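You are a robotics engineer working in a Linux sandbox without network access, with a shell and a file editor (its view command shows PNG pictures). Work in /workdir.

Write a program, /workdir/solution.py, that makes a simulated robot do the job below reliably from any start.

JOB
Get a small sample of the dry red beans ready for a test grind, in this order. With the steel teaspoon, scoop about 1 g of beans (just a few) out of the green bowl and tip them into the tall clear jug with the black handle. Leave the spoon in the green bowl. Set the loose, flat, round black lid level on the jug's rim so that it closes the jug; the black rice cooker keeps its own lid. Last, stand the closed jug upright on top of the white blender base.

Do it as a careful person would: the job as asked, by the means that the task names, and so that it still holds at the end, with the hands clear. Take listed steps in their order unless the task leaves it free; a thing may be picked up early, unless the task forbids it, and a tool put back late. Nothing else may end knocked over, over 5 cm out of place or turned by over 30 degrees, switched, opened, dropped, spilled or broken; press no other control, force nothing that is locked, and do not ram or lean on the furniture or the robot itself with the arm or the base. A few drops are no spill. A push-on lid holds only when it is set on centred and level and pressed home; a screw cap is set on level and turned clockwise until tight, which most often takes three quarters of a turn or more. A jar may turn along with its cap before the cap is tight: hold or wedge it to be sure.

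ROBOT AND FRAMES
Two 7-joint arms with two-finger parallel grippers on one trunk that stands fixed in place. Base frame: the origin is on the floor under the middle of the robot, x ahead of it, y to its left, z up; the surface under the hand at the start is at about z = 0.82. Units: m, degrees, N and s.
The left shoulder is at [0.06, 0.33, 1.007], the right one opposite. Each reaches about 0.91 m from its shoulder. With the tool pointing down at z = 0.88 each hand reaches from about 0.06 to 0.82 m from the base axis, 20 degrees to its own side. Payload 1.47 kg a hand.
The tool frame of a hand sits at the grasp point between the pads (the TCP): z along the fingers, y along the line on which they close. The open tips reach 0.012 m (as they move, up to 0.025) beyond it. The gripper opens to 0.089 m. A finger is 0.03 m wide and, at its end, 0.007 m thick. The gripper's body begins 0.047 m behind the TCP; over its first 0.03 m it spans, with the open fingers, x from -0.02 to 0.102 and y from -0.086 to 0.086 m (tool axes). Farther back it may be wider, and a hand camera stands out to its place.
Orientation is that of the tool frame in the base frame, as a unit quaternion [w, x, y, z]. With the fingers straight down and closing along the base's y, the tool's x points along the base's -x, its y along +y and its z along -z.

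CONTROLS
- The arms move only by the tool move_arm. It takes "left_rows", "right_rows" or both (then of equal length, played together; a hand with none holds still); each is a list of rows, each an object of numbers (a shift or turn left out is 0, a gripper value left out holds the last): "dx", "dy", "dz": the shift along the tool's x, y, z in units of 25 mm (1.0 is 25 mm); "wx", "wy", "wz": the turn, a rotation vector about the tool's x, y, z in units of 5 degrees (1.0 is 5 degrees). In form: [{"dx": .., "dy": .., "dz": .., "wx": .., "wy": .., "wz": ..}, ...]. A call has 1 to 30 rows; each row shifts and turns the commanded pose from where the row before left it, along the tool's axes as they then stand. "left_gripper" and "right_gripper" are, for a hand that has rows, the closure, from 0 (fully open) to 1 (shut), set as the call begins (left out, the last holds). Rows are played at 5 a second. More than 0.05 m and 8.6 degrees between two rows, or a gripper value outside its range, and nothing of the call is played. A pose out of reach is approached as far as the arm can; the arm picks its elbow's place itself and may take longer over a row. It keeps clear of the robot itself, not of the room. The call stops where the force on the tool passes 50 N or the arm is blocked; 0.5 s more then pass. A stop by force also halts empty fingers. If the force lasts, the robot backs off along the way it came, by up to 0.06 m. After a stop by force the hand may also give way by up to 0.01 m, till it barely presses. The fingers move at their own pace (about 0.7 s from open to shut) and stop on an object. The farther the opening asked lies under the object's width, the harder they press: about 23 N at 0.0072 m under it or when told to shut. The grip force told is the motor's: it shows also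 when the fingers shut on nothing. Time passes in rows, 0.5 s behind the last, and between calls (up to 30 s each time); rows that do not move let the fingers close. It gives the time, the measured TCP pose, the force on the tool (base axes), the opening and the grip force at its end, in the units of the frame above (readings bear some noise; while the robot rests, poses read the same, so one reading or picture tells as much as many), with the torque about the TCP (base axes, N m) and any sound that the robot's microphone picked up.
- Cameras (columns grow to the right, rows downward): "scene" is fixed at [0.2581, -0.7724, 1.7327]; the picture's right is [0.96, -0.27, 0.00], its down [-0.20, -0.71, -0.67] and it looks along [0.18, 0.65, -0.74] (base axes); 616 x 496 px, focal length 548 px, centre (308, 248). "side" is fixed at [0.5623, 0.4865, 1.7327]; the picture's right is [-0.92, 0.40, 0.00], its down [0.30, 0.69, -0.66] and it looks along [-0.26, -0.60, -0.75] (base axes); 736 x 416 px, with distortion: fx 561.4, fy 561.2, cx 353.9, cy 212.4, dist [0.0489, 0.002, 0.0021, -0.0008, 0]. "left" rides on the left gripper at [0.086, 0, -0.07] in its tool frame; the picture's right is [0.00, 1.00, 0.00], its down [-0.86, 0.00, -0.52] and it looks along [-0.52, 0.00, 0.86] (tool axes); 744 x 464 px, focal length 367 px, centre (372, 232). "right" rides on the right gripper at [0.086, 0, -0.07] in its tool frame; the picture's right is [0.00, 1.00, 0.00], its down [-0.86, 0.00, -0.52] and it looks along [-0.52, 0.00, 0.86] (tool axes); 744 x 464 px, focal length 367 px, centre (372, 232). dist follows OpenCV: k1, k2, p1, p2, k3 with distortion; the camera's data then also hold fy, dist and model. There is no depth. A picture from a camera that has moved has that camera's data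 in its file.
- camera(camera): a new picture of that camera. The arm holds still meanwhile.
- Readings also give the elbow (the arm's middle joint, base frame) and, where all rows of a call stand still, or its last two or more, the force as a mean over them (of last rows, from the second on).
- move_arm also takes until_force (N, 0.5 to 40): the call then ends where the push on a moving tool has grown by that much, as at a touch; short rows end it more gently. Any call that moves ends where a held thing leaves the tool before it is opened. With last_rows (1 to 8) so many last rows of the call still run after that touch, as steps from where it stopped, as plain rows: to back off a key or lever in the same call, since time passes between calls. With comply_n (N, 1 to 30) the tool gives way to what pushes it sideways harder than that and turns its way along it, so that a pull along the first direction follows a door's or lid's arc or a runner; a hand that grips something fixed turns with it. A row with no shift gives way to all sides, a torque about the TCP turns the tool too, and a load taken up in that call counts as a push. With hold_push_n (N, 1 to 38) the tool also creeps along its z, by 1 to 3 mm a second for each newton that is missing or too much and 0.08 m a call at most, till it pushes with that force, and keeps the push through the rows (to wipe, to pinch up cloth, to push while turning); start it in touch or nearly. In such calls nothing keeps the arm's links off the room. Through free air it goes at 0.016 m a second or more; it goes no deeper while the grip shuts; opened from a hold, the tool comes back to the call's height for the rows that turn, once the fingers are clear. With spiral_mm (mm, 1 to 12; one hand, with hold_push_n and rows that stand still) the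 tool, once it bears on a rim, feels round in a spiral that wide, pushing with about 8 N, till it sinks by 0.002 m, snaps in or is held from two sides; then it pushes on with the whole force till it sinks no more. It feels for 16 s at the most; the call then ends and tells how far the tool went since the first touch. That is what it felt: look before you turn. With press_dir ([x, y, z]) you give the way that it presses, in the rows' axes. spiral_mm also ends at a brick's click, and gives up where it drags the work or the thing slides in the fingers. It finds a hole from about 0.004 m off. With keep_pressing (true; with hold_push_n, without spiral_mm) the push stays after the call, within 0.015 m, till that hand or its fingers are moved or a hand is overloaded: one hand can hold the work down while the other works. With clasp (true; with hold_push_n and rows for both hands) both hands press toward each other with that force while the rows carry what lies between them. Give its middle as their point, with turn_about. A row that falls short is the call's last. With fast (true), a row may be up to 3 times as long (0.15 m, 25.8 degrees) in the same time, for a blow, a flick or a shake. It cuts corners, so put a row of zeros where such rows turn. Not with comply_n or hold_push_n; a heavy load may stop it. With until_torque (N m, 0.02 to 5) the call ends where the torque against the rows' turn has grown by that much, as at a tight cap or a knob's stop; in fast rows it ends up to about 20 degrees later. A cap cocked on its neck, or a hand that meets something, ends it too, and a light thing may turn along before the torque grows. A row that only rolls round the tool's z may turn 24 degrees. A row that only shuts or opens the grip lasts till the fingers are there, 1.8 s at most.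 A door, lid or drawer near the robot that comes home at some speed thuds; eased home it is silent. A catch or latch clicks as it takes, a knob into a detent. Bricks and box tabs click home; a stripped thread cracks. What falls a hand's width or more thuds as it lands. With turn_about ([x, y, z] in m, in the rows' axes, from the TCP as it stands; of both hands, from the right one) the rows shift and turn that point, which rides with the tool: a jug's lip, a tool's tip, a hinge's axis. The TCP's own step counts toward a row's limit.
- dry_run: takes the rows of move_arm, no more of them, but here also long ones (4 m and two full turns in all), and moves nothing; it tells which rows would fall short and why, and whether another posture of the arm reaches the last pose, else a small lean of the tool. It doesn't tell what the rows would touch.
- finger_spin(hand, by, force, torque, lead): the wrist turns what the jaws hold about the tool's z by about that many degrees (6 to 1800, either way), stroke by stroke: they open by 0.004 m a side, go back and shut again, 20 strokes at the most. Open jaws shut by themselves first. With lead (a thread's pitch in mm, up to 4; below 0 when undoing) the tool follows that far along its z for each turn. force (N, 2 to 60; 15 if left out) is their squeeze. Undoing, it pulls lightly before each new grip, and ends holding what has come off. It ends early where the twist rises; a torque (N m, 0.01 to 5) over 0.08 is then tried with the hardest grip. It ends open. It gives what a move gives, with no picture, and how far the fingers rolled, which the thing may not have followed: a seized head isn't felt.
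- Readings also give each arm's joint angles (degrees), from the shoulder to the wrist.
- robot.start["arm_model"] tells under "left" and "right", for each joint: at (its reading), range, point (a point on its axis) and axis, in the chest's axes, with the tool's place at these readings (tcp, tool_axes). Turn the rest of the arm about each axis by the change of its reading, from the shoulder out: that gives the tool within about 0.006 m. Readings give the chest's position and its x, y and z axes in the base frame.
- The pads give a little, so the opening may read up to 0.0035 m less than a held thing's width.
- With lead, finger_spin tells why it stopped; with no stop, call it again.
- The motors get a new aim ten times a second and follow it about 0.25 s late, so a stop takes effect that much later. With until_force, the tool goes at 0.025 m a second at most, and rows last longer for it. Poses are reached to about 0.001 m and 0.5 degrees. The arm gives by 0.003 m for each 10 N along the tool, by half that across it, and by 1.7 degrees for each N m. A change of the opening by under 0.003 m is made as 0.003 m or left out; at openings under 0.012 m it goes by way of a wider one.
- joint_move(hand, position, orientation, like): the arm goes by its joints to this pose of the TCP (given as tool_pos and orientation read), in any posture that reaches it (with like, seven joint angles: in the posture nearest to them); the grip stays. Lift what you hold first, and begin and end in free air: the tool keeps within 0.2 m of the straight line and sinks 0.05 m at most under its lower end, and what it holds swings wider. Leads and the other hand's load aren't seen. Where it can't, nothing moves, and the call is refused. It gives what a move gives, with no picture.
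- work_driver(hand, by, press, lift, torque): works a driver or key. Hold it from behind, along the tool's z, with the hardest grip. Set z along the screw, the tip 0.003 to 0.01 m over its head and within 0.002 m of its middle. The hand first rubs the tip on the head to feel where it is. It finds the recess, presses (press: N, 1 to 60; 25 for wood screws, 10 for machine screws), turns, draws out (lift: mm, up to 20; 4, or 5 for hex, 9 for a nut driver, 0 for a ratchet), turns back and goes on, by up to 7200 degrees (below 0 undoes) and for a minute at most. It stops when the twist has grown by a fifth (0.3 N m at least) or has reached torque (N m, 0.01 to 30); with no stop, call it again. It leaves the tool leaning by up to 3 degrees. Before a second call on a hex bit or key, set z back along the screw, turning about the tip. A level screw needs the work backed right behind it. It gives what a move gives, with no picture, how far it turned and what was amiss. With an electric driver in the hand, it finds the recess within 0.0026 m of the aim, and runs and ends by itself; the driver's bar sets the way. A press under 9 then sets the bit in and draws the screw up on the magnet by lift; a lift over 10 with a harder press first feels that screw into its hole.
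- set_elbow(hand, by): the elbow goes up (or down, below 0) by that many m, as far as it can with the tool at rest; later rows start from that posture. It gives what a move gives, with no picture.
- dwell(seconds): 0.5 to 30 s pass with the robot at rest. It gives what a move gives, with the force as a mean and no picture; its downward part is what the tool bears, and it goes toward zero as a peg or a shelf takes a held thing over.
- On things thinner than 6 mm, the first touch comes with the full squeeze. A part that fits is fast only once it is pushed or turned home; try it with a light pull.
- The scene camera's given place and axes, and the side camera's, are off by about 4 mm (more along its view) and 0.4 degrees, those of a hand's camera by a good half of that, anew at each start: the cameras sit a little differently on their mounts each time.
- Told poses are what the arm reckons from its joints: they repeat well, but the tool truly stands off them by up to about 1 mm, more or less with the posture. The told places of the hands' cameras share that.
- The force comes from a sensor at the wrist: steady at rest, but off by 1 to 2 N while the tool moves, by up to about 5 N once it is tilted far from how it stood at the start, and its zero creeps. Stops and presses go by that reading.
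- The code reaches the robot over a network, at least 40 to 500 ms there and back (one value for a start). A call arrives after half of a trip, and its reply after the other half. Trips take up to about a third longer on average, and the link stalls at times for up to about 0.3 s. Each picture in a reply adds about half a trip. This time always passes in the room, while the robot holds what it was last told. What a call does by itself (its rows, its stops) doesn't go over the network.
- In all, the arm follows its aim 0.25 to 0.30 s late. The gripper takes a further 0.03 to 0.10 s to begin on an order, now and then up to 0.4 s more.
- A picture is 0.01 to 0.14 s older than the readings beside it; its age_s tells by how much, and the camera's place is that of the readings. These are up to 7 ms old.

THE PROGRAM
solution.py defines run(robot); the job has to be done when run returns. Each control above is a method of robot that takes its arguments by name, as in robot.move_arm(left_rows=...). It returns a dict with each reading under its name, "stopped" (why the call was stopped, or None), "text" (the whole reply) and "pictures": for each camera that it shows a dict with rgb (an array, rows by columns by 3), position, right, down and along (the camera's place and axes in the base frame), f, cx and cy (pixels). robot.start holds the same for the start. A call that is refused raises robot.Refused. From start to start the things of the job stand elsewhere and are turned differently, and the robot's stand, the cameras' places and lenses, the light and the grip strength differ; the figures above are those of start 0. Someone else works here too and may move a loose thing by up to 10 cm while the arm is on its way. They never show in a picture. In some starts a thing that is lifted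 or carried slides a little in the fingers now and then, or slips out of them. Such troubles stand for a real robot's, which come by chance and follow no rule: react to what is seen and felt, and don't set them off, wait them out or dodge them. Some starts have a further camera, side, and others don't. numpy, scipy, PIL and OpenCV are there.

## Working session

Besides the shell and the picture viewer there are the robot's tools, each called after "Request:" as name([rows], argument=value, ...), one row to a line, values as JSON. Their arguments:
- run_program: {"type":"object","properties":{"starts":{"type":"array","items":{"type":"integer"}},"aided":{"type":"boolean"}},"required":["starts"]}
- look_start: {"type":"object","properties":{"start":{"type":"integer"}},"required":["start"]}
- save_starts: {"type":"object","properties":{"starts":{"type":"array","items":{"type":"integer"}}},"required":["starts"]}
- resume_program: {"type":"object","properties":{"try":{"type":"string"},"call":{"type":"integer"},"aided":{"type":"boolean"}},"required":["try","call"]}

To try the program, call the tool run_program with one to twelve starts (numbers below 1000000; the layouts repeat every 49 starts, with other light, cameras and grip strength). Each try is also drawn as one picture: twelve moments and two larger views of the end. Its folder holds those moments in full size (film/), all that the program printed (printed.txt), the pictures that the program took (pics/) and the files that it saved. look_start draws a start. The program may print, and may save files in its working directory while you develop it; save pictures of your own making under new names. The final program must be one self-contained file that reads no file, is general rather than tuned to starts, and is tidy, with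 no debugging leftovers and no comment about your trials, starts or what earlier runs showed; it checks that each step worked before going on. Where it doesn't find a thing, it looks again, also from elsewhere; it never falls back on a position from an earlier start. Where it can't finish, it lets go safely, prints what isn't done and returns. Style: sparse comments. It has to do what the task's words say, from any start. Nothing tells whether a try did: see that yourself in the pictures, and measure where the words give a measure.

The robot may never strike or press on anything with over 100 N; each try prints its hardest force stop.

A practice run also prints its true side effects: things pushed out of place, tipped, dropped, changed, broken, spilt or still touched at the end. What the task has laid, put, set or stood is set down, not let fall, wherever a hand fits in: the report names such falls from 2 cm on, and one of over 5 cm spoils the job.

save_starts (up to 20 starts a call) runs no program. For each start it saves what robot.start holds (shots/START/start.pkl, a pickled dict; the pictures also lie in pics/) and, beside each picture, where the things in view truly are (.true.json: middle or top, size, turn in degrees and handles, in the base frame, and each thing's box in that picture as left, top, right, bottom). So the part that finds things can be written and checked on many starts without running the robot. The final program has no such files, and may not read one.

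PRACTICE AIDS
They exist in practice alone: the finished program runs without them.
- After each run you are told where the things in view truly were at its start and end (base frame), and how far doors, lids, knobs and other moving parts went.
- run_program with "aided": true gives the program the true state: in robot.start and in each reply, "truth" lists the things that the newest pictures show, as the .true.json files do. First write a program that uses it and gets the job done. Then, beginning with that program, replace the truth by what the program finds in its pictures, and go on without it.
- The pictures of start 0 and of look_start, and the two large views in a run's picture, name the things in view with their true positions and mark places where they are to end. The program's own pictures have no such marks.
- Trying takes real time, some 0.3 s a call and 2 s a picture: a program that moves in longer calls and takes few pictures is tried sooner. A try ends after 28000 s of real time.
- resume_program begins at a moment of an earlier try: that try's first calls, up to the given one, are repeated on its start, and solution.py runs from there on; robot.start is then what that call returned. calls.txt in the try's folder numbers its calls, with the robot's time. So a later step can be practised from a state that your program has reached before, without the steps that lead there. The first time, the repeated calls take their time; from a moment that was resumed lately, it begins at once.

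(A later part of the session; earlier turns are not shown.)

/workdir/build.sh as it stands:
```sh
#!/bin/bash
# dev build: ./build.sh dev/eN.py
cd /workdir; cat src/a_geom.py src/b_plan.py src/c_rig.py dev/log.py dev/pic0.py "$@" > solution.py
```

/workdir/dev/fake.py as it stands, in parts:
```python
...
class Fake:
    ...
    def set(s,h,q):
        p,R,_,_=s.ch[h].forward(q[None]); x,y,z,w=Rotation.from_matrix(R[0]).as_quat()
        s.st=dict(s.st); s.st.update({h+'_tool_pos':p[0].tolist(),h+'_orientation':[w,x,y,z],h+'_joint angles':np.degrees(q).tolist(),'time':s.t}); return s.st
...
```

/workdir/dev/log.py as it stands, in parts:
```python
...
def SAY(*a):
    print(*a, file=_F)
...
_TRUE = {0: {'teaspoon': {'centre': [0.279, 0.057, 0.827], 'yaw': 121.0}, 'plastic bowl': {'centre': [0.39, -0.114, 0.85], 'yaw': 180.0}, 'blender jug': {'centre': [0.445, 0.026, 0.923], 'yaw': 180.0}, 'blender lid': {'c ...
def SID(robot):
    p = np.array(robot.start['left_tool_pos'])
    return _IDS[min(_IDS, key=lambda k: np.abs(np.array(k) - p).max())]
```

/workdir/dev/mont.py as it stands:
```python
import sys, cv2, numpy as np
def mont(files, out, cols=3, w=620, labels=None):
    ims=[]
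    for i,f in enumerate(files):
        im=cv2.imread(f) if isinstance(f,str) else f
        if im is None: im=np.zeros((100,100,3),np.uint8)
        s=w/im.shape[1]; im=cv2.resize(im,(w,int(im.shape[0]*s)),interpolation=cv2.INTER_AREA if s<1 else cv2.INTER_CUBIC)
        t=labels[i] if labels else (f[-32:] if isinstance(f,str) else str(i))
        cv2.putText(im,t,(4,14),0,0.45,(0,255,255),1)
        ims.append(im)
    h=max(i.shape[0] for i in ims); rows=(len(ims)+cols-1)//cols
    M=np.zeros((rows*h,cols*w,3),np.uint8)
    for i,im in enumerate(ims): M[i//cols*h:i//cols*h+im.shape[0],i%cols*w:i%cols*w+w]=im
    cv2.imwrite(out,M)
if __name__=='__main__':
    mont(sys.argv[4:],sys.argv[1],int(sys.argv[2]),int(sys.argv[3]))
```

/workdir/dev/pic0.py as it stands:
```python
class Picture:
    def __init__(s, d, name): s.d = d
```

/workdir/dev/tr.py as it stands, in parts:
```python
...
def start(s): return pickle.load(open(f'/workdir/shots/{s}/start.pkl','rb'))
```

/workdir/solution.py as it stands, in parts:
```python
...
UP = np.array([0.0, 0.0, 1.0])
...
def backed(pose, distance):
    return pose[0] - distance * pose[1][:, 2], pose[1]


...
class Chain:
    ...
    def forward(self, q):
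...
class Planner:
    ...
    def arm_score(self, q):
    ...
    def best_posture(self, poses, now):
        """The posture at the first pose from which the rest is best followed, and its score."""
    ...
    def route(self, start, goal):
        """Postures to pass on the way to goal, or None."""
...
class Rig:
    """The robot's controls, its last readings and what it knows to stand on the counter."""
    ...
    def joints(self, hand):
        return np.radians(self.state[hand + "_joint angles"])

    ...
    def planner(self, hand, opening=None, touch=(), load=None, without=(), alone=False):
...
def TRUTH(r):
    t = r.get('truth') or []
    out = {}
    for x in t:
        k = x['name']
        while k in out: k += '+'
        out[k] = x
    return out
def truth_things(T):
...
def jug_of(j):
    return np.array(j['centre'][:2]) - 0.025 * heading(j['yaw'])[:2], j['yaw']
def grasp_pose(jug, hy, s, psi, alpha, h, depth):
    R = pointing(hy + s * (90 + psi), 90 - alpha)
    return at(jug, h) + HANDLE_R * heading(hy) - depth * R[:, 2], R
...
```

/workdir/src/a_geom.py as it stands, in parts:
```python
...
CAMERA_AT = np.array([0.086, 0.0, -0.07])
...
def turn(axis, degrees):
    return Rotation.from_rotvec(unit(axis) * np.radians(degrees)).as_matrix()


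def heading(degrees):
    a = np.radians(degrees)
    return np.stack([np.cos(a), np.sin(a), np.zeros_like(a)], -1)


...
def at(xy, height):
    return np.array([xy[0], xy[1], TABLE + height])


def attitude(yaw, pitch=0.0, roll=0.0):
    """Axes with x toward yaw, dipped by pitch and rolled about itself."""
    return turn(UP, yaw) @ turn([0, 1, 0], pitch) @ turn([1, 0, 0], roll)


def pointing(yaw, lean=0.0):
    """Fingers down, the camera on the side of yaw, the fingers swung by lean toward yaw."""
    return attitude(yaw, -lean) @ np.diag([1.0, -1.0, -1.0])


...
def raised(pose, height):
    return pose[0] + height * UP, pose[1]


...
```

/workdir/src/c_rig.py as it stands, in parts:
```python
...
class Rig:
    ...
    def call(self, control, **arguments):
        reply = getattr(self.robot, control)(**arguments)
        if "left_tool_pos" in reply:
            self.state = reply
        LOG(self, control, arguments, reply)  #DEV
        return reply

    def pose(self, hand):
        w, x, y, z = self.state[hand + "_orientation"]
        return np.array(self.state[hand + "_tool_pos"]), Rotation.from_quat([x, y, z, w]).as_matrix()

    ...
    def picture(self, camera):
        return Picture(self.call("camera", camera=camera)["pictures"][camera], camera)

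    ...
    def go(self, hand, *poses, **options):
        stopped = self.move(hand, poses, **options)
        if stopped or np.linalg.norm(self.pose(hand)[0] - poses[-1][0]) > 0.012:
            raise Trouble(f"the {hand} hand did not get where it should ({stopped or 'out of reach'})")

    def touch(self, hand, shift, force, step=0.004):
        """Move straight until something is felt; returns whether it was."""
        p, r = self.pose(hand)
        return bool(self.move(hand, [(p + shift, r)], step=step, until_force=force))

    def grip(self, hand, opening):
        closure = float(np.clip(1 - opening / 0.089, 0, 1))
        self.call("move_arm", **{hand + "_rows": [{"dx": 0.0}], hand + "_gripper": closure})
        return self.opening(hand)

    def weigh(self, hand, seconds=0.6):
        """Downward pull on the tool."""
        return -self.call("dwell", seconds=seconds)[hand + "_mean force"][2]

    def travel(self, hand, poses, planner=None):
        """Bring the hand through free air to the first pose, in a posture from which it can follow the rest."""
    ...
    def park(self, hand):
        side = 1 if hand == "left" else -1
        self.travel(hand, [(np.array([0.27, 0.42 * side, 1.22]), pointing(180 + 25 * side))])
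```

Request:
run_program(starts=[0,49,8,9,24,42], aided=true)

```text
start 0: the program ran to its end; ended at 40 s after 22 calls; force stops 0; side effects: blender jug is still touched; picture: runs/008_start0/film.png
truly, at the start (base frame, m): teaspoon middle [0.279, 0.057, 0.827], turned 121.0 degrees; plastic bowl middle [0.39, -0.114, 0.85], turned 180.0 degrees; blender jug middle [0.445, 0.026, 0.923], turned 180.0 degrees; blender lid middle [0.416, -0.317, 0.839], turned -121.0 degrees; blender middle [0.685, -0.29, 0.895], turned -23.0 degrees; rice cooker lid middle [0.663, 0.246, 1.035], turned -90.0 degrees; plastic mug middle [0.348, 0.242, 0.868], turned 20.0 degrees; rice cooker heat dial middle [0.533, 0.246, 0.872], turned to 210.0 degrees (shut 210.0, open 0.0)
truly, at the end (base frame, m): teaspoon middle [0.279, 0.057, 0.827], turned 121.0 degrees; plastic bowl middle [0.389, -0.115, 0.85], turned -180.0 degrees; blender jug middle [0.446, -0.003, 0.923], turned 161.0 degrees; blender lid middle [0.416, -0.317, 0.839], turned -121.0 degrees; blender middle [0.685, -0.29, 0.895], turned -23.0 degrees; plastic mug middle [0.348, 0.242, 0.868], turned 20.0 degrees; rice cooker heat dial middle [0.533, 0.246, 0.872], turned to 210.0 degrees (shut 210.0, open 0.0); plastic mug middle [0.448, 0.372, 0.868], turned 20.0 degrees; plastic mug middle [0.348, 0.502, 0.868], turned 20.0 degrees; rice cooker middle [0.663, 0.246, 0.915], turned -90.0 degrees; rice cooker lid middle [0.663, 0.246, 1.035], turned -90.0 degrees
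truly, parts that move: rice cooker heat dial turns from 210 (shut) to 0 (open) degrees: 210 at the start, 210 to 210 on the way, 210 at the end; blender drive turns from 0 (shut) to 180 (open) degrees: -0 at the start, -0 to -0 on the way, -0 at the end
clear 0.019
(25, 30, 0.135, 0.004) grip 0.0175 22.8
weight 7.29 [0.14 0.69 0.01] 0.018
7 [0.853, 1.083] 167.0
7 [0.853, 1.084] 167.0 0.018
after roll 6 [0.864, 1.092] 0.018 [ 0.17  0.7  -0.03]

start 49: the program ran to its end; ended at 30 s after 19 calls; force stops 0; side effects: none; picture: runs/008_start49/film.png
truly, at the start (base frame, m): teaspoon middle [0.279, 0.057, 0.827], turned 121.0 degrees; plastic bowl middle [0.39, -0.114, 0.85], turned 180.0 degrees; blender jug middle [0.445, 0.026, 0.923], turned -180.0 degrees; blender lid middle [0.416, -0.317, 0.839], turned -121.0 degrees; blender middle [0.685, -0.29, 0.895], turned -23.0 degrees
truly, at the end (base frame, m): teaspoon middle [0.279, 0.057, 0.827], turned 121.0 degrees; plastic bowl middle [0.39, -0.114, 0.85], turned 180.0 degrees; blender jug middle [0.446, 0.022, 0.923], turned 177.0 degrees; blender lid middle [0.416, -0.317, 0.839], turned -121.0 degrees; blender middle [0.685, -0.29, 0.895], turned -23.0 degrees; plastic mug middle [0.347, 0.242, 0.868], turned 20.0 degrees; rice cooker heat dial middle [0.533, 0.246, 0.872], turned to 210.0 degrees (shut 210.0, open 0.0); plastic mug middle [0.447, 0.372, 0.868], turned 20.0 degrees; plastic mug middle [0.347, 0.502, 0.868], turned 20.0 degrees; rice cooker lid middle [0.663, 0.246, 1.035], turned -90.0 degrees; rice cooker middle [0.663, 0.246, 0.915], turned -90.0 degrees; blender drive middle [0.685, -0.29, 0.966], turned to -0.0 degrees (shut 0.0, open 180.0)
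truly, parts that move: rice cooker heat dial turns from 210 (shut) to 0 (open) degrees: 210 at the start, 210 to 210 on the way, 210 at the end; blender drive turns from 0 (shut) to 180 (open) degrees: -0 at the start, -0 to -0 on the way, -0 at the end
clear 0.016
(25, 40, 0.135, 0.004) grip 0.0176 27.6
weight 7.52 [0.04 0.72 0.03] 0.0179
2 [0.865, 1.077] 178.0
2 [0.865, 1.077] 178.0 0.0179

start 8: the program crashed; ended at 7 s after 3 calls; force stops 0; side effects: none; picture: runs/008_start8/film.png
truly, at the start (base frame, m): teaspoon middle [0.243, 0.148, 0.827], turned 84.0 degrees; plastic bowl middle [0.39, -0.145, 0.85], turned 180.0 degrees; blender jug middle [0.445, -0.005, 0.923], turned 180.0 degrees; blender lid middle [0.412, -0.332, 0.839], turned 122.0 degrees; blender middle [0.69, -0.095, 0.895], turned -92.0 degrees; plastic mug middle [0.348, 0.211, 0.868], turned 20.0 degrees; blender speed dial middle [0.597, -0.092, 0.905], turned to 0.0 degrees (shut 0.0, open 120.0)
truly, at the end (base frame, m): teaspoon middle [0.243, 0.148, 0.827], turned 84.0 degrees; plastic bowl middle [0.39, -0.145, 0.85], turned 180.0 degrees; blender jug middle [0.445, -0.005, 0.923], turned 180.0 degrees; blender lid middle [0.412, -0.332, 0.839], turned 122.0 degrees; blender middle [0.69, -0.095, 0.895], turned -92.0 degrees; plastic mug middle [0.348, 0.471, 0.868], turned 20.0 degrees; plastic mug middle [0.448, 0.341, 0.868], turned 20.0 degrees; plastic mug middle [0.348, 0.211, 0.868], turned 20.0 degrees
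truly, parts that move: blender speed dial turns from 0 (shut) to 120 (open) degrees: 0 at the start, 0 to 0 on the way, 0 at the end
clear 0.022
Traceback (most recent call last):
  File "solution.py", line 471, in run
    rig.travel(hand, poses, pl); rig.picture(hand)
    ~~~~~~~~~~^^^^^^^^^^^^^^^^^
  File "solution.py", line 402, in travel
    raise Trouble(f"the {hand} arm went astray ({stopped})")
<run_path>.Trouble: the right arm went astray (None)

start 9: the program ran to its end; ended at 31 s after 18 calls; force stops 0; side effects: none; picture: runs/008_start9/film.png
truly, at the start (base frame, m): teaspoon middle [0.238, 0.212, 0.827], turned 72.0 degrees; plastic bowl middle [0.433, -0.06, 0.85], turned 180.0 degrees; blender jug middle [0.488, 0.08, 0.923], turned 180.0 degrees; blender lid middle [0.447, -0.262, 0.839], turned -132.0 degrees; blender middle [0.736, -0.135, 0.895], turned 62.0 degrees; plastic mug middle [0.391, 0.296, 0.868], turned 20.0 degrees; rice cooker lid middle [0.706, 0.3, 1.035], turned -90.0 degrees; rice cooker heat dial middle [0.576, 0.3, 0.872], turned to 210.0 degrees (shut 210.0, open 0.0)
truly, at the end (base frame, m): teaspoon middle [0.238, 0.212, 0.827], turned 72.0 degrees; plastic bowl middle [0.433, -0.06, 0.85], turned 180.0 degrees; blender jug middle [0.486, 0.081, 0.923], turned 179.0 degrees; blender lid middle [0.447, -0.262, 0.839], turned -132.0 degrees; blender middle [0.736, -0.135, 0.895], turned 62.0 degrees; plastic mug middle [0.391, 0.296, 0.868], turned 20.0 degrees; rice cooker heat dial middle [0.576, 0.3, 0.872], turned to 210.0 degrees (shut 210.0, open 0.0); plastic mug middle [0.491, 0.426, 0.868], turned 20.0 degrees; rice cooker middle [0.706, 0.3, 0.915], turned -90.0 degrees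; rice cooker lid middle [0.706, 0.3, 1.035], turned -90.0 degrees; blender drive middle [0.736, -0.135, 0.966], turned to -0.0 degrees (shut 0.0, open 180.0); plastic mug middle [0.391, 0.556, 0.868], turned 20.0 degrees
truly, parts that move: rice cooker heat dial turns from 210 (shut) to 0 (open) degrees: 210 at the start, 210 to 210 on the way, 210 at the end; blender drive turns from 0 (shut) to 180 (open) degrees: -0 at the start, -0 to -0 on the way, -0 at the end
clear 0.017
(30, 45, 0.13, 0.004) grip 0.0179 27.7
weight 7.51 [0.01 0.7  0.01] 0.0179
2 [0.863, 1.077] 179.0
2 [0.863, 1.077] 179.0 0.0179

start 24: the program ran to its end; ended at 38 s after 21 calls; force stops 0; side effects: none; picture: runs/008_start24/film.png
truly, at the start (base frame, m): teaspoon middle [0.282, 0.161, 0.827], turned 74.0 degrees; plastic bowl middle [0.44, -0.05, 0.85], turned 180.0 degrees; blender jug middle [0.495, 0.09, 0.923], turned 180.0 degrees; blender lid middle [0.515, -0.239, 0.839], turned 164.0 degrees; blender middle [0.769, -0.121, 0.895], turned -36.0 degrees
truly, at the end (base frame, m): teaspoon middle [0.282, 0.161, 0.827], turned 74.0 degrees; plastic bowl middle [0.44, -0.05, 0.85], turned 180.0 degrees; blender jug middle [0.546, 0.046, 0.923], turned 156.0 degrees; blender lid middle [0.515, -0.239, 0.839], turned 164.0 degrees; blender middle [0.769, -0.121, 0.895], turned -36.0 degrees; plastic mug middle [0.398, 0.306, 0.868], turned 20.0 degrees; rice cooker heat dial middle [0.583, 0.31, 0.872], turned to 210.0 degrees (shut 210.0, open 0.0); blender drive middle [0.769, -0.121, 0.966], turned to -0.0 degrees (shut 0.0, open 180.0); rice cooker lid middle [0.713, 0.31, 1.035], turned -90.0 degrees; blender speed dial middle [0.714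, -0.196, 0.905], turned to 0.0 degrees (shut 0.0, open 120.0); rice cooker middle [0.713, 0.31, 0.915], turned -90.0 degrees; plastic mug middle [0.498, 0.436, 0.868], turned 20.0 degrees; plastic mug middle [0.398, 0.566, 0.868], turned 20.0 degrees
truly, parts that move: rice cooker heat dial turns from 210 (shut) to 0 (open) degrees: 210 at the start, 210 to 210 on the way, 210 at the end; blender speed dial turns from 0 (shut) to 120 (open) degrees: 0 at the start, 0 to 0 on the way, 0 at the end; blender drive turns from 0 (shut) to 180 (open) degrees: -0 at the start, -0 to -0 on the way, -0 at the end
clear 0.016
(25, 30, 0.15, 0.0) grip 0.0208 24.7
weight 7.32 [0.05 0.66 0.  ] 0.0208
7 [0.854, 1.081] -179.0
7 [0.854, 1.081] -179.0 0.0208
after roll 7 [0.863, 1.094] 0.0208 [ 0.04  0.71 -0.02]

start 42: the program ran to its end; ended at 43 s after 22 calls; force stops 0; side effects: blender jug is still touched; picture: runs/008_start42/film.png
truly, at the start (base frame, m): teaspoon middle [0.302, 0.073, 0.827], turned -174.0 degrees; plastic bowl middle [0.44, -0.065, 0.85], turned 180.0 degrees; blender jug middle [0.495, 0.075, 0.923], turned 180.0 degrees; blender lid middle [0.467, -0.264, 0.839], turned -58.0 degrees; blender middle [0.774, -0.172, 0.895], turned -106.0 degrees; plastic mug middle [0.398, 0.291, 0.868], turned 20.0 degrees; rice cooker lid middle [0.713, 0.295, 1.035], turned -90.0 degrees
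truly, at the end (base frame, m): teaspoon middle [0.302, 0.073, 0.827], turned -174.0 degrees; plastic bowl middle [0.427, -0.077, 0.85], turned -171.0 degrees; blender jug middle [0.496, 0.037, 0.923], turned 148.0 degrees; blender lid middle [0.467, -0.264, 0.839], turned -58.0 degrees; blender middle [0.774, -0.172, 0.895], turned -106.0 degrees; plastic mug middle [0.398, 0.291, 0.868], turned 20.0 degrees; rice cooker heat dial middle [0.583, 0.295, 0.872], turned to 210.0 degrees (shut 210.0, open 0.0); blender speed dial middle [0.685, -0.147, 0.905], turned to 0.0 degrees (shut 0.0, open 120.0); plastic mug middle [0.498, 0.421, 0.868], turned 20.0 degrees; rice cooker lid middle [0.713, 0.295, 1.035], turned -90.0 degrees; rice cooker middle [0.713, 0.295, 0.915], turned -90.0 degrees; plastic mug middle [0.398, 0.551, 0.868], turned 20.0 degrees; blender drive middle [0.774, -0.172, 0.966], turned to -0.0 degrees (shut 0.0, open 180.0)
truly, parts that move: blender speed dial turns from 0 (shut) to 120 (open) degrees: 0 at the start, 0 to 0 on the way, 0 at the end; rice cooker heat dial turns from 210 (shut) to 0 (open) degrees: 210 at the start, 210 to 210 on the way, 210 at the end; blender drive turns from 0 (shut) to 180 (open) degrees: -0 at the start, -0 to -0 on the way, -0 at the end
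clear 0.021
(40, 40, 0.135, 0.004) grip 0.0176 28.0
weight 7.4 [ 0.13  0.59 -0.02] 0.018
16 [0.829, 1.089] 177.0
16 [0.828, 1.089] 177.0 0.018
after roll 15 [0.857, 1.097] 0.018 [ 0.11  0.75 -0.01]
```

```bash
cd /workdir && ls runs/008_start49/pics runs/008_start49/film && cat runs/008_start8/log.txt | cut -c1-330 && python dev/mont.py tmp/m.png 2 740 runs/008_start49/pics/*right.png runs/008_start49/pics/*scene.png
```

```text
runs/008_start49/film:
00_0s.png
01_6s.png
02_6s.png
03_11s.png
04_17s.png
05_17s.png
06_25s.png
07_25s.png
08_25s.png
09_30s.png
10_30s.png
11_30s.png

runs/008_start49/pics:
000_left.json
000_left.png
000_right.json
000_right.png
000_scene.json
000_scene.png
000_side.json
000_side.png
006_right.json
006_right.png
013_right.json
013_right.png
017_right.json
017_right.png
021_scene.json
021_scene.png
  [1] 3.2 move_ l n=8  p=[0.2706, 0.4196, 1.2204] z=[-0.0, 0.0, -1.0] w=0.0887/0.1 F=[-0.3, 0.4, 0.4] T=[-0.05, -0.04, -0.01] q=[29, -45, -22, 105, -17, 116, -149]  
  [2] 4.7 move_ r n=1 {'right_gripper': 0.6629213483146068} p=[0.3368, -0.1995, 1.2453] z=[0.0, 0.0, -1.0] w=0.0296/0.0 F=[-0.07, 0.03, 0.1] T=[0.0, 0.01, 0.0] q=[76, -29, -30, 91, -15, 114, -136]  
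  [3] 7.4 joint r n=0  p=[0.2339, -0.0554, 1.2803] z=[-0.43, 0.86, -0.27] w=0.0296/0.0 F=[0.7, -0.4, -1.8] T=[0.25, 0.17, 0.05] q=[31, -38, -13, 127, 66, 96, -156] like_err=32  
```

View /workdir/tmp/m.png

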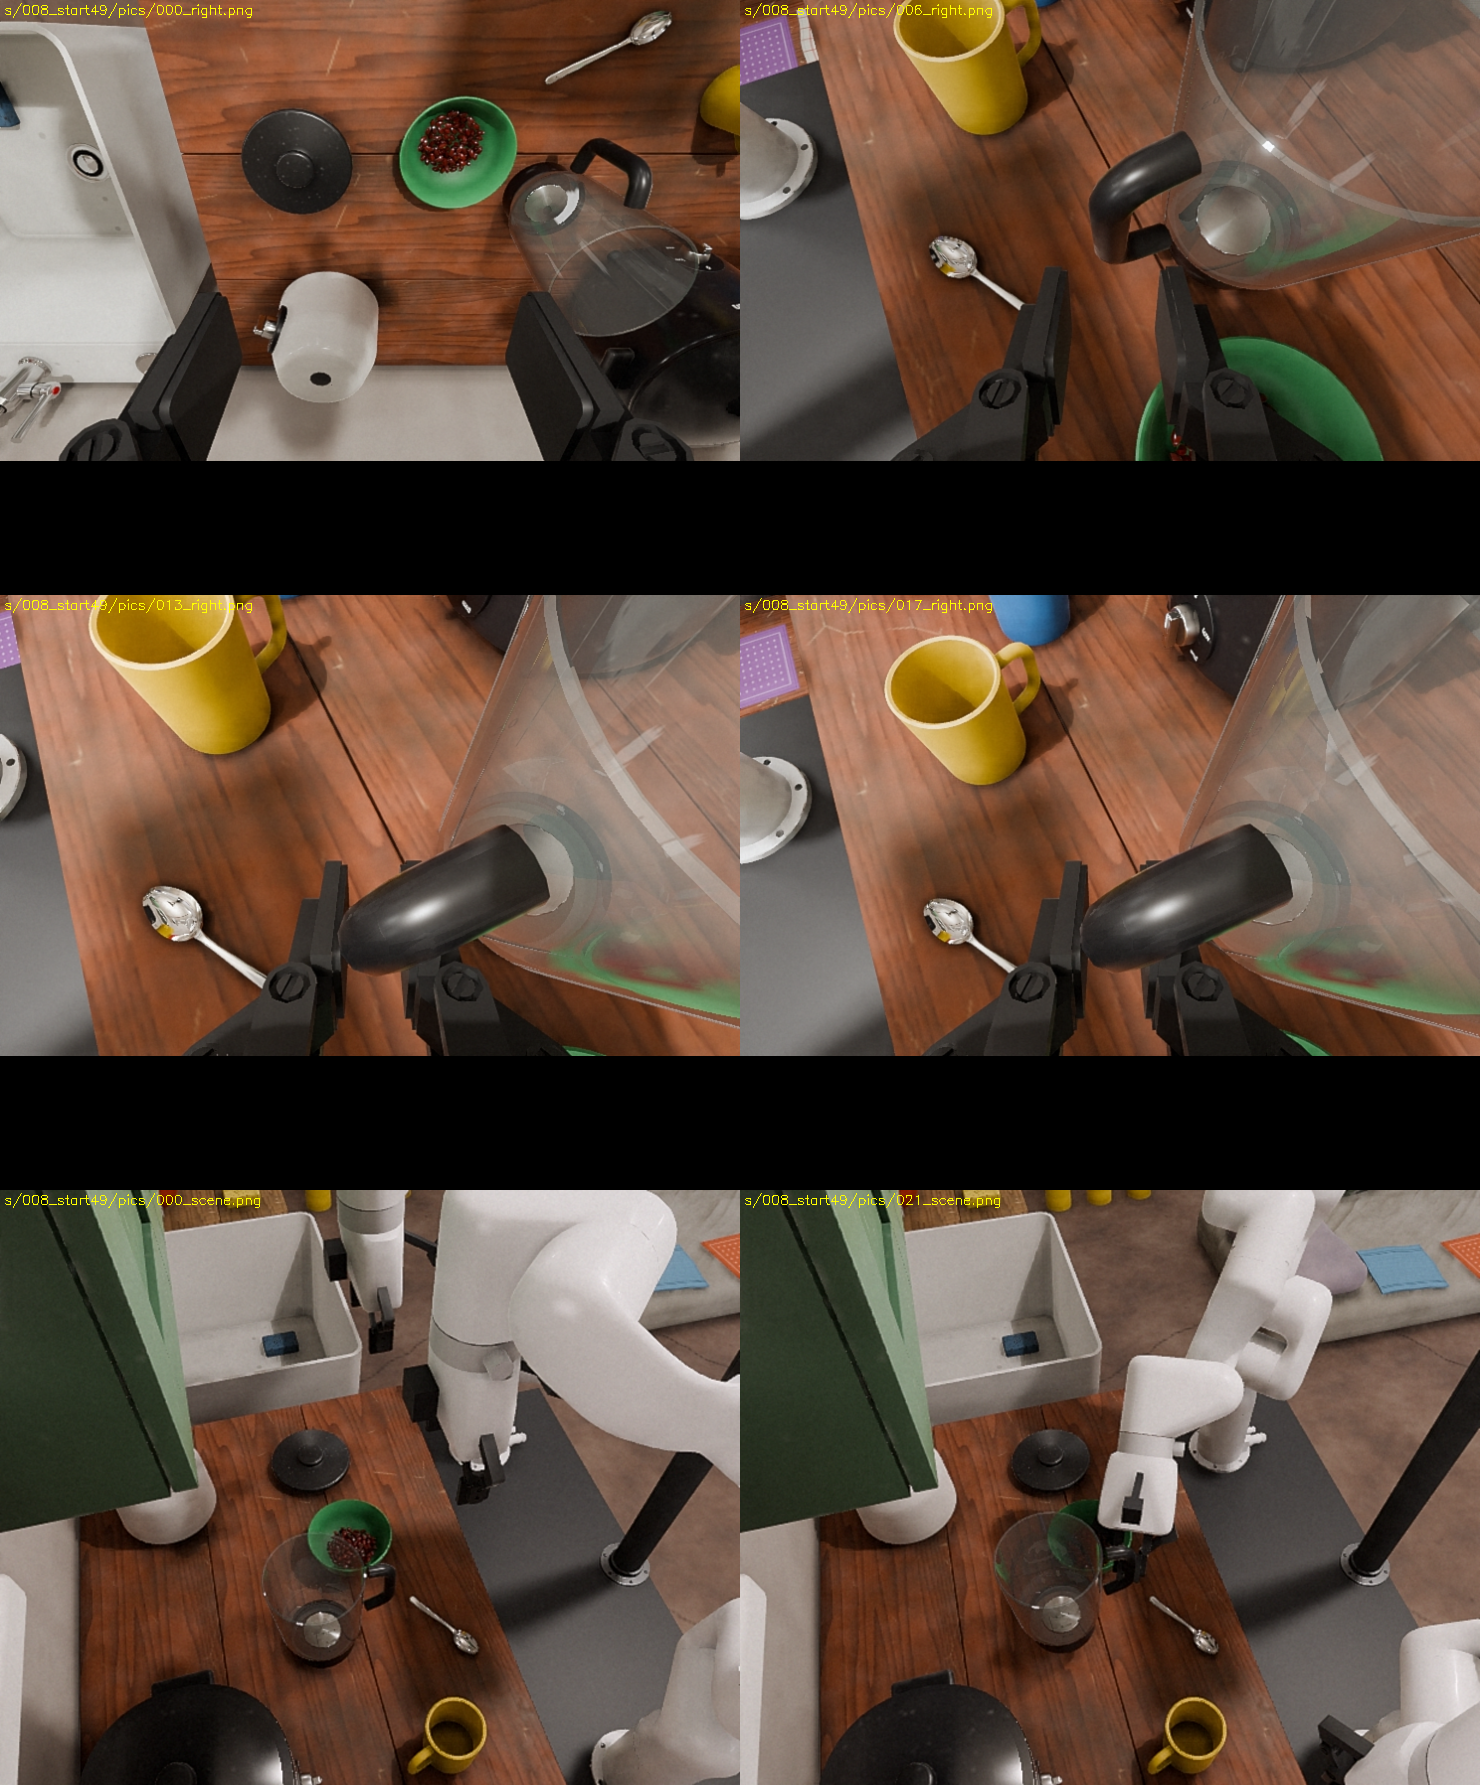

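```bash
cd /workdir && grep -h like_err runs/*/log.txt | sed 's/.*p=\(\[[^]]*\]\).*q=/\1 q=/' ; cat runs/008_start8/calls.txt | cut -c1-400; cat runs/008_start42/log.txt | cut -c1-260 | head -8
```

```text
[0.3395, -0.0733, 1.2257] q=[78, -18, -6, 101, -43, 103, 29] like_err=6  
[0.3073, 0.0261, 0.9867] q=[80, -13, 0, 143, -72, 64, 123] like_err=3  
[0.2399, 0.2412, 1.0485] q=[84, -57, -24, 140, -27, 107, 151] like_err=8  
[0.5112, -0.0186, 1.1939] q=[93, -13, -44, 106, -38, 48, -80] like_err=4  
[0.4801, 0.1088, 1.1609] q=[128, 29, -131, 108, -126, -51, 57] like_err=6  
[0.2232, 0.2457, 1.0449] q=[140, 42, -146, 133, -158, -84, 98] like_err=8  
[0.2277, 0.1512, 1.0492] q=[47, -29, 10, 130, -9, 99, 145] like_err=4  
[0.3104, 0.0393, 1.0236] q=[74, -15, 3, 137, -63, 63, 111] like_err=5  
[0.2314, 0.2069, 1.0444] q=[-32, -74, 32, 142, 32, 106, -114] like_err=4  
[0.2146, 0.1385, 1.0451] q=[126, -73, -37, 138, -37, 107, 29] like_err=4  
[0.2403, 0.1193, 1.0487] q=[53, -27, 6, 128, -10, 94, 142] like_err=4  
[0.4447, -0.1585, 1.1746] q=[-19, -12, 68, 114, 65, 18, -110] like_err=4  
[0.4281, 0.1, 1.2258] q=[-74, 35, 142, 104, 131, -56, -53] like_err=4  
[0.2381, 0.212, 1.0451] q=[-78, 37, 140, 128, 157, -82, -36] like_err=5  
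[0.3747, -0.0269, 1.0849] q=[56, -39, -16, 153, 86, 21, -130] like_err=2  
[0.3348, -0.0325, 0.9913] q=[53, -36, -3, 160, 107, 12, -116] like_err=3  
[0.3112, -0.1308, 1.0671] q=[61, -13, -20, 111, -2, 102, -115] like_err=4  
[0.3757, 0.0317, 1.0023] q=[53, -20, -4, 156, -1, -7, -2] like_err=2  
[0.2396, -0.0254, 1.0693] q=[55, -51, -13, 157, 43, 48, -73] like_err=1  
[0.3384, -0.0258, 1.0025] q=[40, -36, 8, 160, 70, 18, -78] like_err=1  
[0.2339, -0.0554, 1.2803] q=[31, -38, -13, 127, 66, 96, -156] like_err=32  
1 3.2 s move_arm
2 4.7 s move_arm
3 7.4 s joint_move
  [1] 3.1 move_ l n=8  p=[0.2711, 0.42, 1.2201] z=[0.0, 0.0, -1.0] w=0.0888/0.0 F=[0.1, 0.3, 0.3] T=[-0.03, 0.01, 0.0] q=[26, -44, -21, 106, -16, 115, -151]  
  [2] 4.8 move_ r n=1 {'right_gripper': 0.6629213483146068} p=[0.3604, -0.1525, 1.2195] z=[0.0, 0.0, -1.0] w=0.0296/0.1 F=[0.08, 0.37, -0.07] T=[-0.04, 0.0, 0.0] q=[65, -20, -24, 92, -8, 106, -140]  
  [3] 6.5 joint r n=0  p=[0.3112, -0.1308, 1.0671] z=[-0.3, -0.22, -0.93] w=0.0296/0.1 F=[0.3, 0.3, 0.0] T=[-0.01, 0.03, 0.01] q=[61, -13, -20, 111, -2, 102, -115] like_err=4  
  [4] 9.8 joint r n=0  p=[0.3757, 0.0317, 1.0023] z=[0.49, 0.59, -0.64] w=0.0296/0.0 F=[-0.3, -0.1, -0.1] T=[-0.07, -0.03, -0.03] q=[53, -20, -4, 156, -1, -7, -2] like_err=2  
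  [5] camera right
  [6] 11.5 dwell r n=0 {'seconds': 0.5} p=[0.3758, 0.0318, 1.0022] z=[0.49, 0.59, -0.65] w=0.0296/0.1 F=[-0.41, -0.1, -0.03] T=[-0.09, -0.02, -0.03] q=[53, -19, -4, 156, -1, -7, -2]  
  [7] 12.5 move_ r n=1  p=[0.385, 0.0427, 0.9905] z=[0.5, 0.59, -0.64] w=0.0296/0.0 F=[-0.7, 0.2, 0.1] T=[-0.12, -0.05, -0.08] q=[52, -14, -4, 155, 0, -11, -1]  
  [8] 14.5 move_ r n=6  p=[0.4097, 0.0731, 0.9571] z=[0.49, 0.59, -0.64] w=0.0296/0.0 F=[-0.5, 0.1, -0.3] T=[-0.07, -0.07, -0.07] q=[61, -2, -14, 148, -8, -17, 5]  
```

```bash
cd /workdir && cat dev/tr.py && cat > tmp/t1.py <<'EOF'
exec(open('/workdir/solution.py').read())
exec(open('/workdir/dev/fake.py').read())
r=Fake(8); rig=Rig(r); T=TRUTH(r.start); rig.things=truth_things(T)
r.set('left',np.radians([29, -45, -22, 105, -17, 116, -149])); r.st['right_gripper_width']=0.0296; rig.state=r.st
jug,hy=jug_of(T['blender jug']); p,R=grasp_pose(jug,hy,-1,25,15,.135,.004)
pl=rig.planner('right',0.03,touch=('jug',)); poses=[backed((p, R), 0.07), (p, R), (p + 0.05 * UP, R)]
g,s=pl.best_posture(poses,rig.joints('right')); print(np.degrees(g).round(),s)
for q in rig.planner('right').route(rig.joints('right'),g): print(np.degrees(q).round(), rig.chains['right'].forward(q[None])[0], pl.arm_score(q[None]))
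print(r.start['arm_model']['right']['range'])
EOF
cd tmp && python t1.py
```

```text
import json,glob,pickle
def truth(s):
    T={}
    for f in glob.glob(f'/workdir/shots/{s}/pics/*.true.json'):
        for t in json.load(open(f))['things']: T[t['name']]=t
    return T
def start(s): return pickle.load(open(f'/workdir/shots/{s}/start.pkl','rb'))
[  60.  -45.  -29.  169.  126.   23. -155.] 0.4695529225829318
[  63.  -46.  -29.  129.   53.   78. -147.] [[ 0.23405723 -0.0549836   1.28079324]] [1.5118833]
[  60.  -45.  -29.  169.  126.   23. -155.] [[ 0.33179188 -0.06978153  0.97415261]] [0.46955292]
[[-175.0, 175.0], [-116.0, 118.0], [-175.0, 175.0], [-3.0, 181.0], [-175.0, 175.0], [-95.0, 178.0], [-175.0, 175.0]]
```

```bash
cd /workdir && ls runs/00[4-6]*/pics/*.png | tr '\n' ' '; ls tmp | tr '\n' ' '; cat shots/0/pics/000_left.true.json | head -c 2500
```

```text
runs/004_start0/pics/000_left.png runs/004_start0/pics/000_right.png runs/004_start0/pics/000_scene.png runs/004_start0/pics/000_side.png runs/004_start0/pics/002_right.png runs/004_start0/pics/004_left.png runs/004_start0/pics/006_left.png runs/004_start0/pics/009_left.png runs/004_start0/pics/014_right.png runs/004_start0/pics/017_right.png runs/004_start0/pics/020_right.png runs/004_start0/pics/024_right.png runs/004_start0/pics/026_right.png runs/004_start0/pics/027_scene.png runs/004_start0/pics/028_side.png runs/004_start0/pics/030_right.png runs/004_start0/pics/032_right.png runs/004_start0/pics/035_right.png runs/005_start0/pics/000_left.png runs/005_start0/pics/000_right.png runs/005_start0/pics/000_scene.png runs/005_start0/pics/000_side.png runs/005_start0/pics/004_right.png runs/005_start0/pics/007_right.png runs/005_start0/pics/009_right.png runs/005_start0/pics/011_right.png runs/005_start0/pics/012_left.png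 runs/005_start0/pics/015_right.png runs/005_start0/pics/022_left.png runs/005_start0/pics/025_left.png runs/005_start0/pics/029_left.png runs/005_start0/pics/031_left.png runs/005_start0/pics/036_right.png runs/005_start0/pics/037_left.png runs/005_start0/pics/039_right.png runs/005_start0/pics/045_right.png runs/005_start0/pics/048_right.png runs/005_start0/pics/051_right.png runs/005_start0/pics/057_right.png runs/005_start0/pics/061_right.png runs/005_start0/pics/063_right.png runs/006_start0/pics/000_left.png runs/006_start0/pics/000_right.png runs/006_start0/pics/000_scene.png runs/006_start0/pics/000_side.png runs/006_start0/pics/006_left.png runs/006_start0/pics/009_left.png runs/006_start0/pics/013_left.png runs/006_start0/pics/015_left.png runs/006_start0/pics/022_right.png runs/006_start49/pics/000_left.png runs/006_start49/pics/000_right.png runs/006_start49/pics/000_scene.png runs/006_start49/pics/000_side.png runs/006_start49/pics/011_right.png runs/006_start49/pics/016_right.png runs/006_start49/pics/020_left.png runs/006_start49/pics/022_right.png runs/006_start49/pics/025_left.png runs/006_start49/pics/033_left.png log.txt m.png m2.png t1.py {"time_s": 0.0, "things": [{"name": "teaspoon", "centre": [0.279, 0.057, 0.827], "size": [0.14, 0.029, 0.014], "yaw": 121.0, "tilt": 0, "foot_top_z": [0.82, 0.834], "handles": [[0.289, 0.04, 0.827]], "box": [314, 0, 353, 26]}, {"name": "plastic bowl", "centre": [0.39, -0.114, 0.85], "size": [0.14, 0.136, 0.061], "yaw": 180.0, "tilt": 0, "foot_top_z": [0.82, 0.881], "box": [138, 32, 275, 171]}, {"name": "blender jug", "centre": [0.445, 0.026, 0.923], "size": [0.19, 0.136, 0.205], "yaw": 180.0, "tilt": 0, "foot_top_z": [0.82, 1.025], "handles": [[0.362, 0.026, 0.947]], "box": [247, 77, 418, 311]}, {"name": "blender lid",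 "centre": [0.416, -0.317, 0.839], "size": [0.148, 0.144, 0.039], "yaw": -121.0, "tilt": 0, "foot_top_z": [0.82, 0.859], "handles": [[0.416, -0.317, 0.853]], "box": [0, 54, 124, 182]}, {"name": "blender", "centre": [0.685, -0.29, 0.895], "size": [0.17, 0.17, 0.15], "yaw": -23.0, "tilt": 0, "foot_top_z": [0.82, 0.97], "box": [45, 250, 207, 394]}, {"name": "rice cooker lid", "centre": [0.663, 0.246, 1.035], "size": [0.24, 0.236, 0.063], "yaw": -90.0, "tilt": 0, "foot_top_z": [1.003, 1.066], "handles": [[0.663, 0.246, 1.058]], "box": [432, 302, 657, 444]}, {"name": "plastic mug", "centre": [0.348, 0.242, 0.868], "size": [0.117, 0.078, 0.095], "yaw": 20.0, "tilt": 0, "foot_top_z": [0.82, 0.915], "handles": [[0.396, 0.26, 0.874]], "box": [499, 0, 621, 119]}, {"name": "rice cooker heat dial", "centre": [0.533, 0.246, 0.872], "handles": [[0.534, 0.246, 0.872]], "moves": "turns", "axis": [-1.0, 0.0, 0.0], "pivot": [0.543, 0.246, 0.872], "now": 210.0, "shut_open": [210.0, 0.0], "box": [505, 206, 534, 234]}]}
```

```bash
cd /workdir && cat > dev/common.py <<'EOF'
def now(rig, name, s=0.5):
    return TRUTH(rig.call('dwell', seconds=s)).get(name)
def jug_of(j):
    return np.array(j['centre'][:2]) - 0.025 * heading(j['yaw'])[:2], j['yaw']
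def cam_pose(eye, yaw, dip):
    R = pointing(yaw, 90 - dip + 31.2)
    return np.array(eye) - R @ CAMERA_AT, R
def pick_spoon(rig, hand, n, g, lean):
    rig.grip(hand, 0.02)
    sp = _TRUE[n % 49]['teaspoon']
    yaw = sp['yaw']; R = pointing(yaw, lean)
    f = lambda sp: at(sp['centre'], 0.015 * np.sin(np.radians(lean))) + (g - 0.07) * heading(yaw) - 0.025 * R[:, 2]
    p = f(sp)
    pl = rig.planner(hand, 0.025, touch=('table',))
    rig.travel(hand, [(p + 0.15 * UP, R), (p, R)], pl); rig.picture(hand)
    sp = now(rig, 'teaspoon'); yaw = sp['yaw']; R = pointing(yaw, lean); p = f(sp)
    rig.go(hand, (p + 0.006 * UP, R))
    rig.touch(hand, -0.015 * UP, 3, step=0.002)
    w = rig.grip(hand, 0); rig.picture(hand)
    P, Q = rig.pose(hand)
    sp = now(rig, 'teaspoon')
    rel = Q.T @ (at(sp['centre'], 0) - P), Q.T @ attitude(sp['yaw'])
    rig.go(hand, raised(rig.pose(hand), 0.03), step=0.01); rig.go(hand, raised(rig.pose(hand), 0.22))
    return w, rel
EOF
cat > dev/e6.py <<'EOF'
def run(robot):
    rig = Rig(robot); n = SID(robot)
    T = TRUTH(robot.start); rig.things = truth_things(T)
    bowl = np.array(T['plastic bowl']['centre'][:2])
    if n == 0:
        rig.park('right')
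        w, rel = pick_spoon(rig, 'left', n, 0.05, 15)
        print(w, rel[0].round(4))
        R = pointing(0, 15); c = np.array([0.33, 0.0, 1.15])
        rig.travel('left', [(c - R @ rel[0], R)])
        P, Q = rig.pose('left'); SAY('ORIGIN', (P + Q @ rel[0]).tolist(), (Q @ rel[1]).tolist())
        rig.picture('left')
        rig.travel('right', [cam_pose(c + [0.02, -0.17, 0.007], 90, 0)]); rig.picture('right')
        rig.go('right', cam_pose(c + [0.045, -0.13, 0.013], 90, 0)); rig.picture('right')
        rig.go('right', cam_pose(c + [0.045, -0.13, 0.05], 90, 15)); rig.picture('right')
    else:
        rig.park('left'); rig.grip('right', 0.03)
        R = pointing(180); p = at(bowl, 0.058) + 0.066 * heading(-90)
        rig.travel('right', [(p + 0.15 * UP, R), (p, R)]); rig.picture('right')
        bowl = np.array(now(rig, 'plastic bowl')['centre'][:2]); p = at(bowl, 0.06) + 0.066 * heading(-90)
        rig.go('right', (p, R), step=0.02); e = rig.weigh('right', 3); print('empty', e); print(rig.grip('right', 0))
        rig.go('right', (p + 0.15 * UP, R), step=0.01)
        S = np.array([0.42, -0.72, 1.02])
        rig.go('right', (S, R), step=0.02)
        print([rig.weigh('right', 4) for _ in range(3)])
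        rig.go('right', (S - 0.08 * UP, R), (S - 0.08 * UP, turn([1, 0, 0], -70) @ R), (S - 0.08 * UP, turn([1, 0, 0], -115) @ R), degrees=5)
        rig.weigh('right', 2); rig.picture('right')
        rig.go('right', (S - 0.08 * UP, turn([1, 0, 0], -60) @ R), (S - 0.08 * UP, R), (S, R))
        print([rig.weigh('right', 4) for _ in range(3)]); rig.picture('right')
        rig.go('right', (p + 0.15 * UP, R), (p + 0.002 * UP, R)); rig.grip('right', 0.03); rig.go('right', (p + 0.15 * UP, R)); rig.grip('right', 0.089)
        for k in (0.06, 0.15):
            rig.go('right', (np.array([bowl[0] + k * 0.6, bowl[1], 0.9 + k]), pointing(180))); rig.picture('right')
        rig.go('right', (np.array([0.5, -0.72, 1.05]), R)); rig.picture('right')
        rig.go('right', (np.array([0.55, -0.72, 0.92]), R)); rig.picture('right')
EOF
./build.sh dev/common.py dev/e6.py
```

```text
(no output)
```

Request:
run_program(starts=[0,49], aided=true)

```text
start 0: the program crashed; ended at 9 s after 6 calls; force stops 1, the hardest at 56 N; side effects: blender jug is still touched; picture: runs/009_start0/film.png
truly, at the start (base frame, m): teaspoon middle [0.279, 0.057, 0.827], turned 121.0 degrees; plastic bowl middle [0.39, -0.114, 0.85], turned 180.0 degrees; blender jug middle [0.445, 0.026, 0.923], turned 180.0 degrees; blender lid middle [0.416, -0.317, 0.839], turned -121.0 degrees; blender middle [0.685, -0.29, 0.895], turned -23.0 degrees; rice cooker lid middle [0.663, 0.246, 1.035], turned -90.0 degrees; plastic mug middle [0.348, 0.242, 0.868], turned 20.0 degrees; rice cooker heat dial middle [0.533, 0.246, 0.872], turned to 210.0 degrees (shut 210.0, open 0.0)
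truly, at the end (base frame, m): teaspoon middle [0.279, 0.057, 0.827], turned 121.0 degrees; plastic bowl middle [0.39, -0.114, 0.85], turned 180.0 degrees; blender jug middle [0.376, 0.046, 0.923], turned -151.0 degrees; blender lid middle [0.416, -0.317, 0.839], turned -121.0 degrees; blender middle [0.685, -0.29, 0.895], turned -23.0 degrees; plastic mug middle [0.348, 0.242, 0.868], turned 20.0 degrees; rice cooker heat dial middle [0.533, 0.246, 0.872], turned to 210.0 degrees (shut 210.0, open 0.0); plastic mug middle [0.448, 0.372, 0.868], turned 20.0 degrees; rice cooker lid middle [0.663, 0.246, 1.035], turned -90.0 degrees; rice cooker middle [0.663, 0.246, 0.915], turned -90.0 degrees
truly, parts that move: rice cooker heat dial turns from 210 (shut) to 0 (open) degrees: 210 at the start, 210 to 210 on the way, 210 at the end
Traceback (most recent call last):
  File "solution.py", line 482, in run
    w, rel = pick_spoon(rig, 'left', n, 0.05, 15)
             ~~~~~~~~~~^^^^^^^^^^^^^^^^^^^^^^^^^^
  File "solution.py", line 468, in pick_spoon
    rig.go(hand, (p + 0.006 * UP, R))
    ~~~~~~^^^^^^^^^^^^^^^^^^^^^^^^^^^
  File "solution.py", line 362, in go
    raise Trouble(f"the {hand} hand did not get where it should ({stopped or 'out of reach'})")
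<run_path>.Trouble: the left hand did not get where it should (stopped in row 3 (left hand): the force on the tool passed its limit at 56 N (the readings are from after the stop); the commanded pose is now the measured one)

start 49: the program crashed; ended at 23 s after 10 calls; force stops 0; side effects: bowl beans was pushed out of place; bowl beans is still touched; picture: runs/009_start49/film.png
truly, at the start (base frame, m): teaspoon middle [0.279, 0.057, 0.827], turned 121.0 degrees; plastic bowl middle [0.39, -0.114, 0.85], turned 180.0 degrees; blender jug middle [0.445, 0.026, 0.923], turned -180.0 degrees; blender lid middle [0.416, -0.317, 0.839], turned -121.0 degrees; blender middle [0.685, -0.29, 0.895], turned -23.0 degrees
truly, at the end (base frame, m): teaspoon middle [0.279, 0.057, 0.827], turned 121.0 degrees; plastic bowl middle [0.417, -0.625, 0.966], turned 179.0 degrees; blender jug middle [0.445, 0.026, 0.923], turned -180.0 degrees; blender lid middle [0.416, -0.317, 0.839], turned -121.0 degrees; blender middle [0.685, -0.29, 0.895], turned -23.0 degrees; plastic mug middle [0.347, 0.502, 0.868], turned 20.0 degrees; plastic mug middle [0.447, 0.372, 0.868], turned 20.0 degrees; blender speed dial middle [0.648, -0.375, 0.905], turned to 0.0 degrees (shut 0.0, open 120.0); plastic mug middle [0.347, 0.242, 0.868], turned 20.0 degrees; plug middle [0.792, -0.61, 0.873], turned -90.0 degrees
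truly, parts that move: blender drive turns from 0 (shut) to 180 (open) degrees: -0 at the start, -0 to -0 on the way, -0 at the end; blender speed dial turns from 0 (shut) to 120 (open) degrees: 0 at the start, 0 to 0 on the way, 0 at the end; rice cooker heat dial turns from 210 (shut) to 0 (open) degrees: 210 at the start, 210 to 210 on the way, 210 at the end
empty -0.11
0.0093
Traceback (most recent call last):
  File "solution.py", line 499, in run
    rig.go('right', (S, R), step=0.02)
    ~~~~~~^^^^^^^^^^^^^^^^^^^^^^^^^^^^
  File "solution.py", line 362, in go
    raise Trouble(f"the {hand} hand did not get where it should ({stopped or 'out of reach'})")
<run_path>.Trouble: the right hand did not get where it should (out of reach)
```

```bash
cd /workdir && cut -c1-250 runs/009_start0/log.txt; cut -c1-250 runs/009_start49/log.txt | tail -3; ls runs/009_start0/film runs/009_start0/pics; python dev/mont.py tmp/m.png 3 560 runs/009_start0/film/0[0369]*.png runs/009_start0/film/11*.png runs/009_start0/pics/00[1-9]*.png
```

```text
  [1] 1.7 move_ r n=5  p=[0.2697, -0.4192, 1.2189] z=[0.0, -0.0, -1.0] w=0.0888/0.1 F=[0.0, 0.2, -0.2] T=[-0.01, 0.0, 0.0] q=[59, -55, -27, 104, -28, 125, -129]  
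  [2] 3.3 move_ l n=1 {'left_gripper': 0.7752808988764045} p=[0.3873, 0.0577, 1.2088] z=[0.0, 0.0, -1.0] w=0.0196/0.1 F=[0.1, 0.01, -0.09] T=[-0.01, 0.01, 0.01] q=[35, -4, 5, 81, 0, 103, -141]  
  [3] 6.5 joint l n=0  p=[0.2925, 0.0346, 0.998] z=[-0.14, 0.22, -0.97] w=0.0196/0.0 F=[-0.3, 0.7, 0.2] T=[0.02, 0.11, 0.02] q=[145, -41, -72, 115, -33, 96, -155] like_err=2  
  [4] camera left
  [5] 8.0 dwell l n=0 {'seconds': 0.5} p=[0.2927, 0.0344, 0.9985] z=[-0.13, 0.23, -0.96] w=0.0196/0.2 F=[-0.27, 0.3, -0.08] T=[0.03, 0.02, 0.01] q=[145, -41, -72, 115, -33, 96, -155]  
  [6] 9.2 move_ l n=4  p=[0.292, 0.0275, 0.9946] z=[-0.1, 0.21, -0.97] w=0.0196/0.0 F=[-0.7, 0.7, 2.3] T=[0.03, -0.07, 0.06] q=[145, -40, -71, 116, -34, 94, -154]  stopped in row 3 (left hand): the force on the tool passed its limit at 56 N (the read
  [8] 13.4 move_ r n=1 {'right_gripper': 1.0} p=[0.391, -0.1789, 0.8828] z=[-0.0, 0.02, -1.0] w=0.0093/27.9 F=[-0.96, 0.38, 3.63] T=[0.61, 0.12, 0.14] q=[74, -21, -49, 146, -19, 49, -141]  
  [9] 17.0 move_ r n=15  p=[0.3879, -0.1783, 1.0261] z=[0.0, -0.02, -1.0] w=0.0038/26.2 F=[-0.2, -0.2, -1.3] T=[-0.02, -0.03, -0.01] q=[71, -29, -37, 128, -19, 77, -138]  
  [10] 23.0 move_ r n=28  p=[0.4175, -0.6799, 1.0172] z=[-0.0, 0.01, -1.0] w=0.0035/25.2 F=[0.3, -0.7, -0.7] T=[0.02, 0.04, -0.02] q=[88, -93, -47, 96, -88, 134, -175]  
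runs/009_start0/film:
00_0s.png
01_0s.png
02_0s.png
03_6s.png
04_6s.png
05_6s.png
06_6s.png
07_6s.png
08_6s.png
09_9s.png
10_9s.png
11_9s.png

runs/009_start0/pics:
000_left.json
000_left.png
000_right.json
000_right.png
000_scene.json
000_scene.png
000_side.json
000_side.png
005_left.json
005_left.png
```

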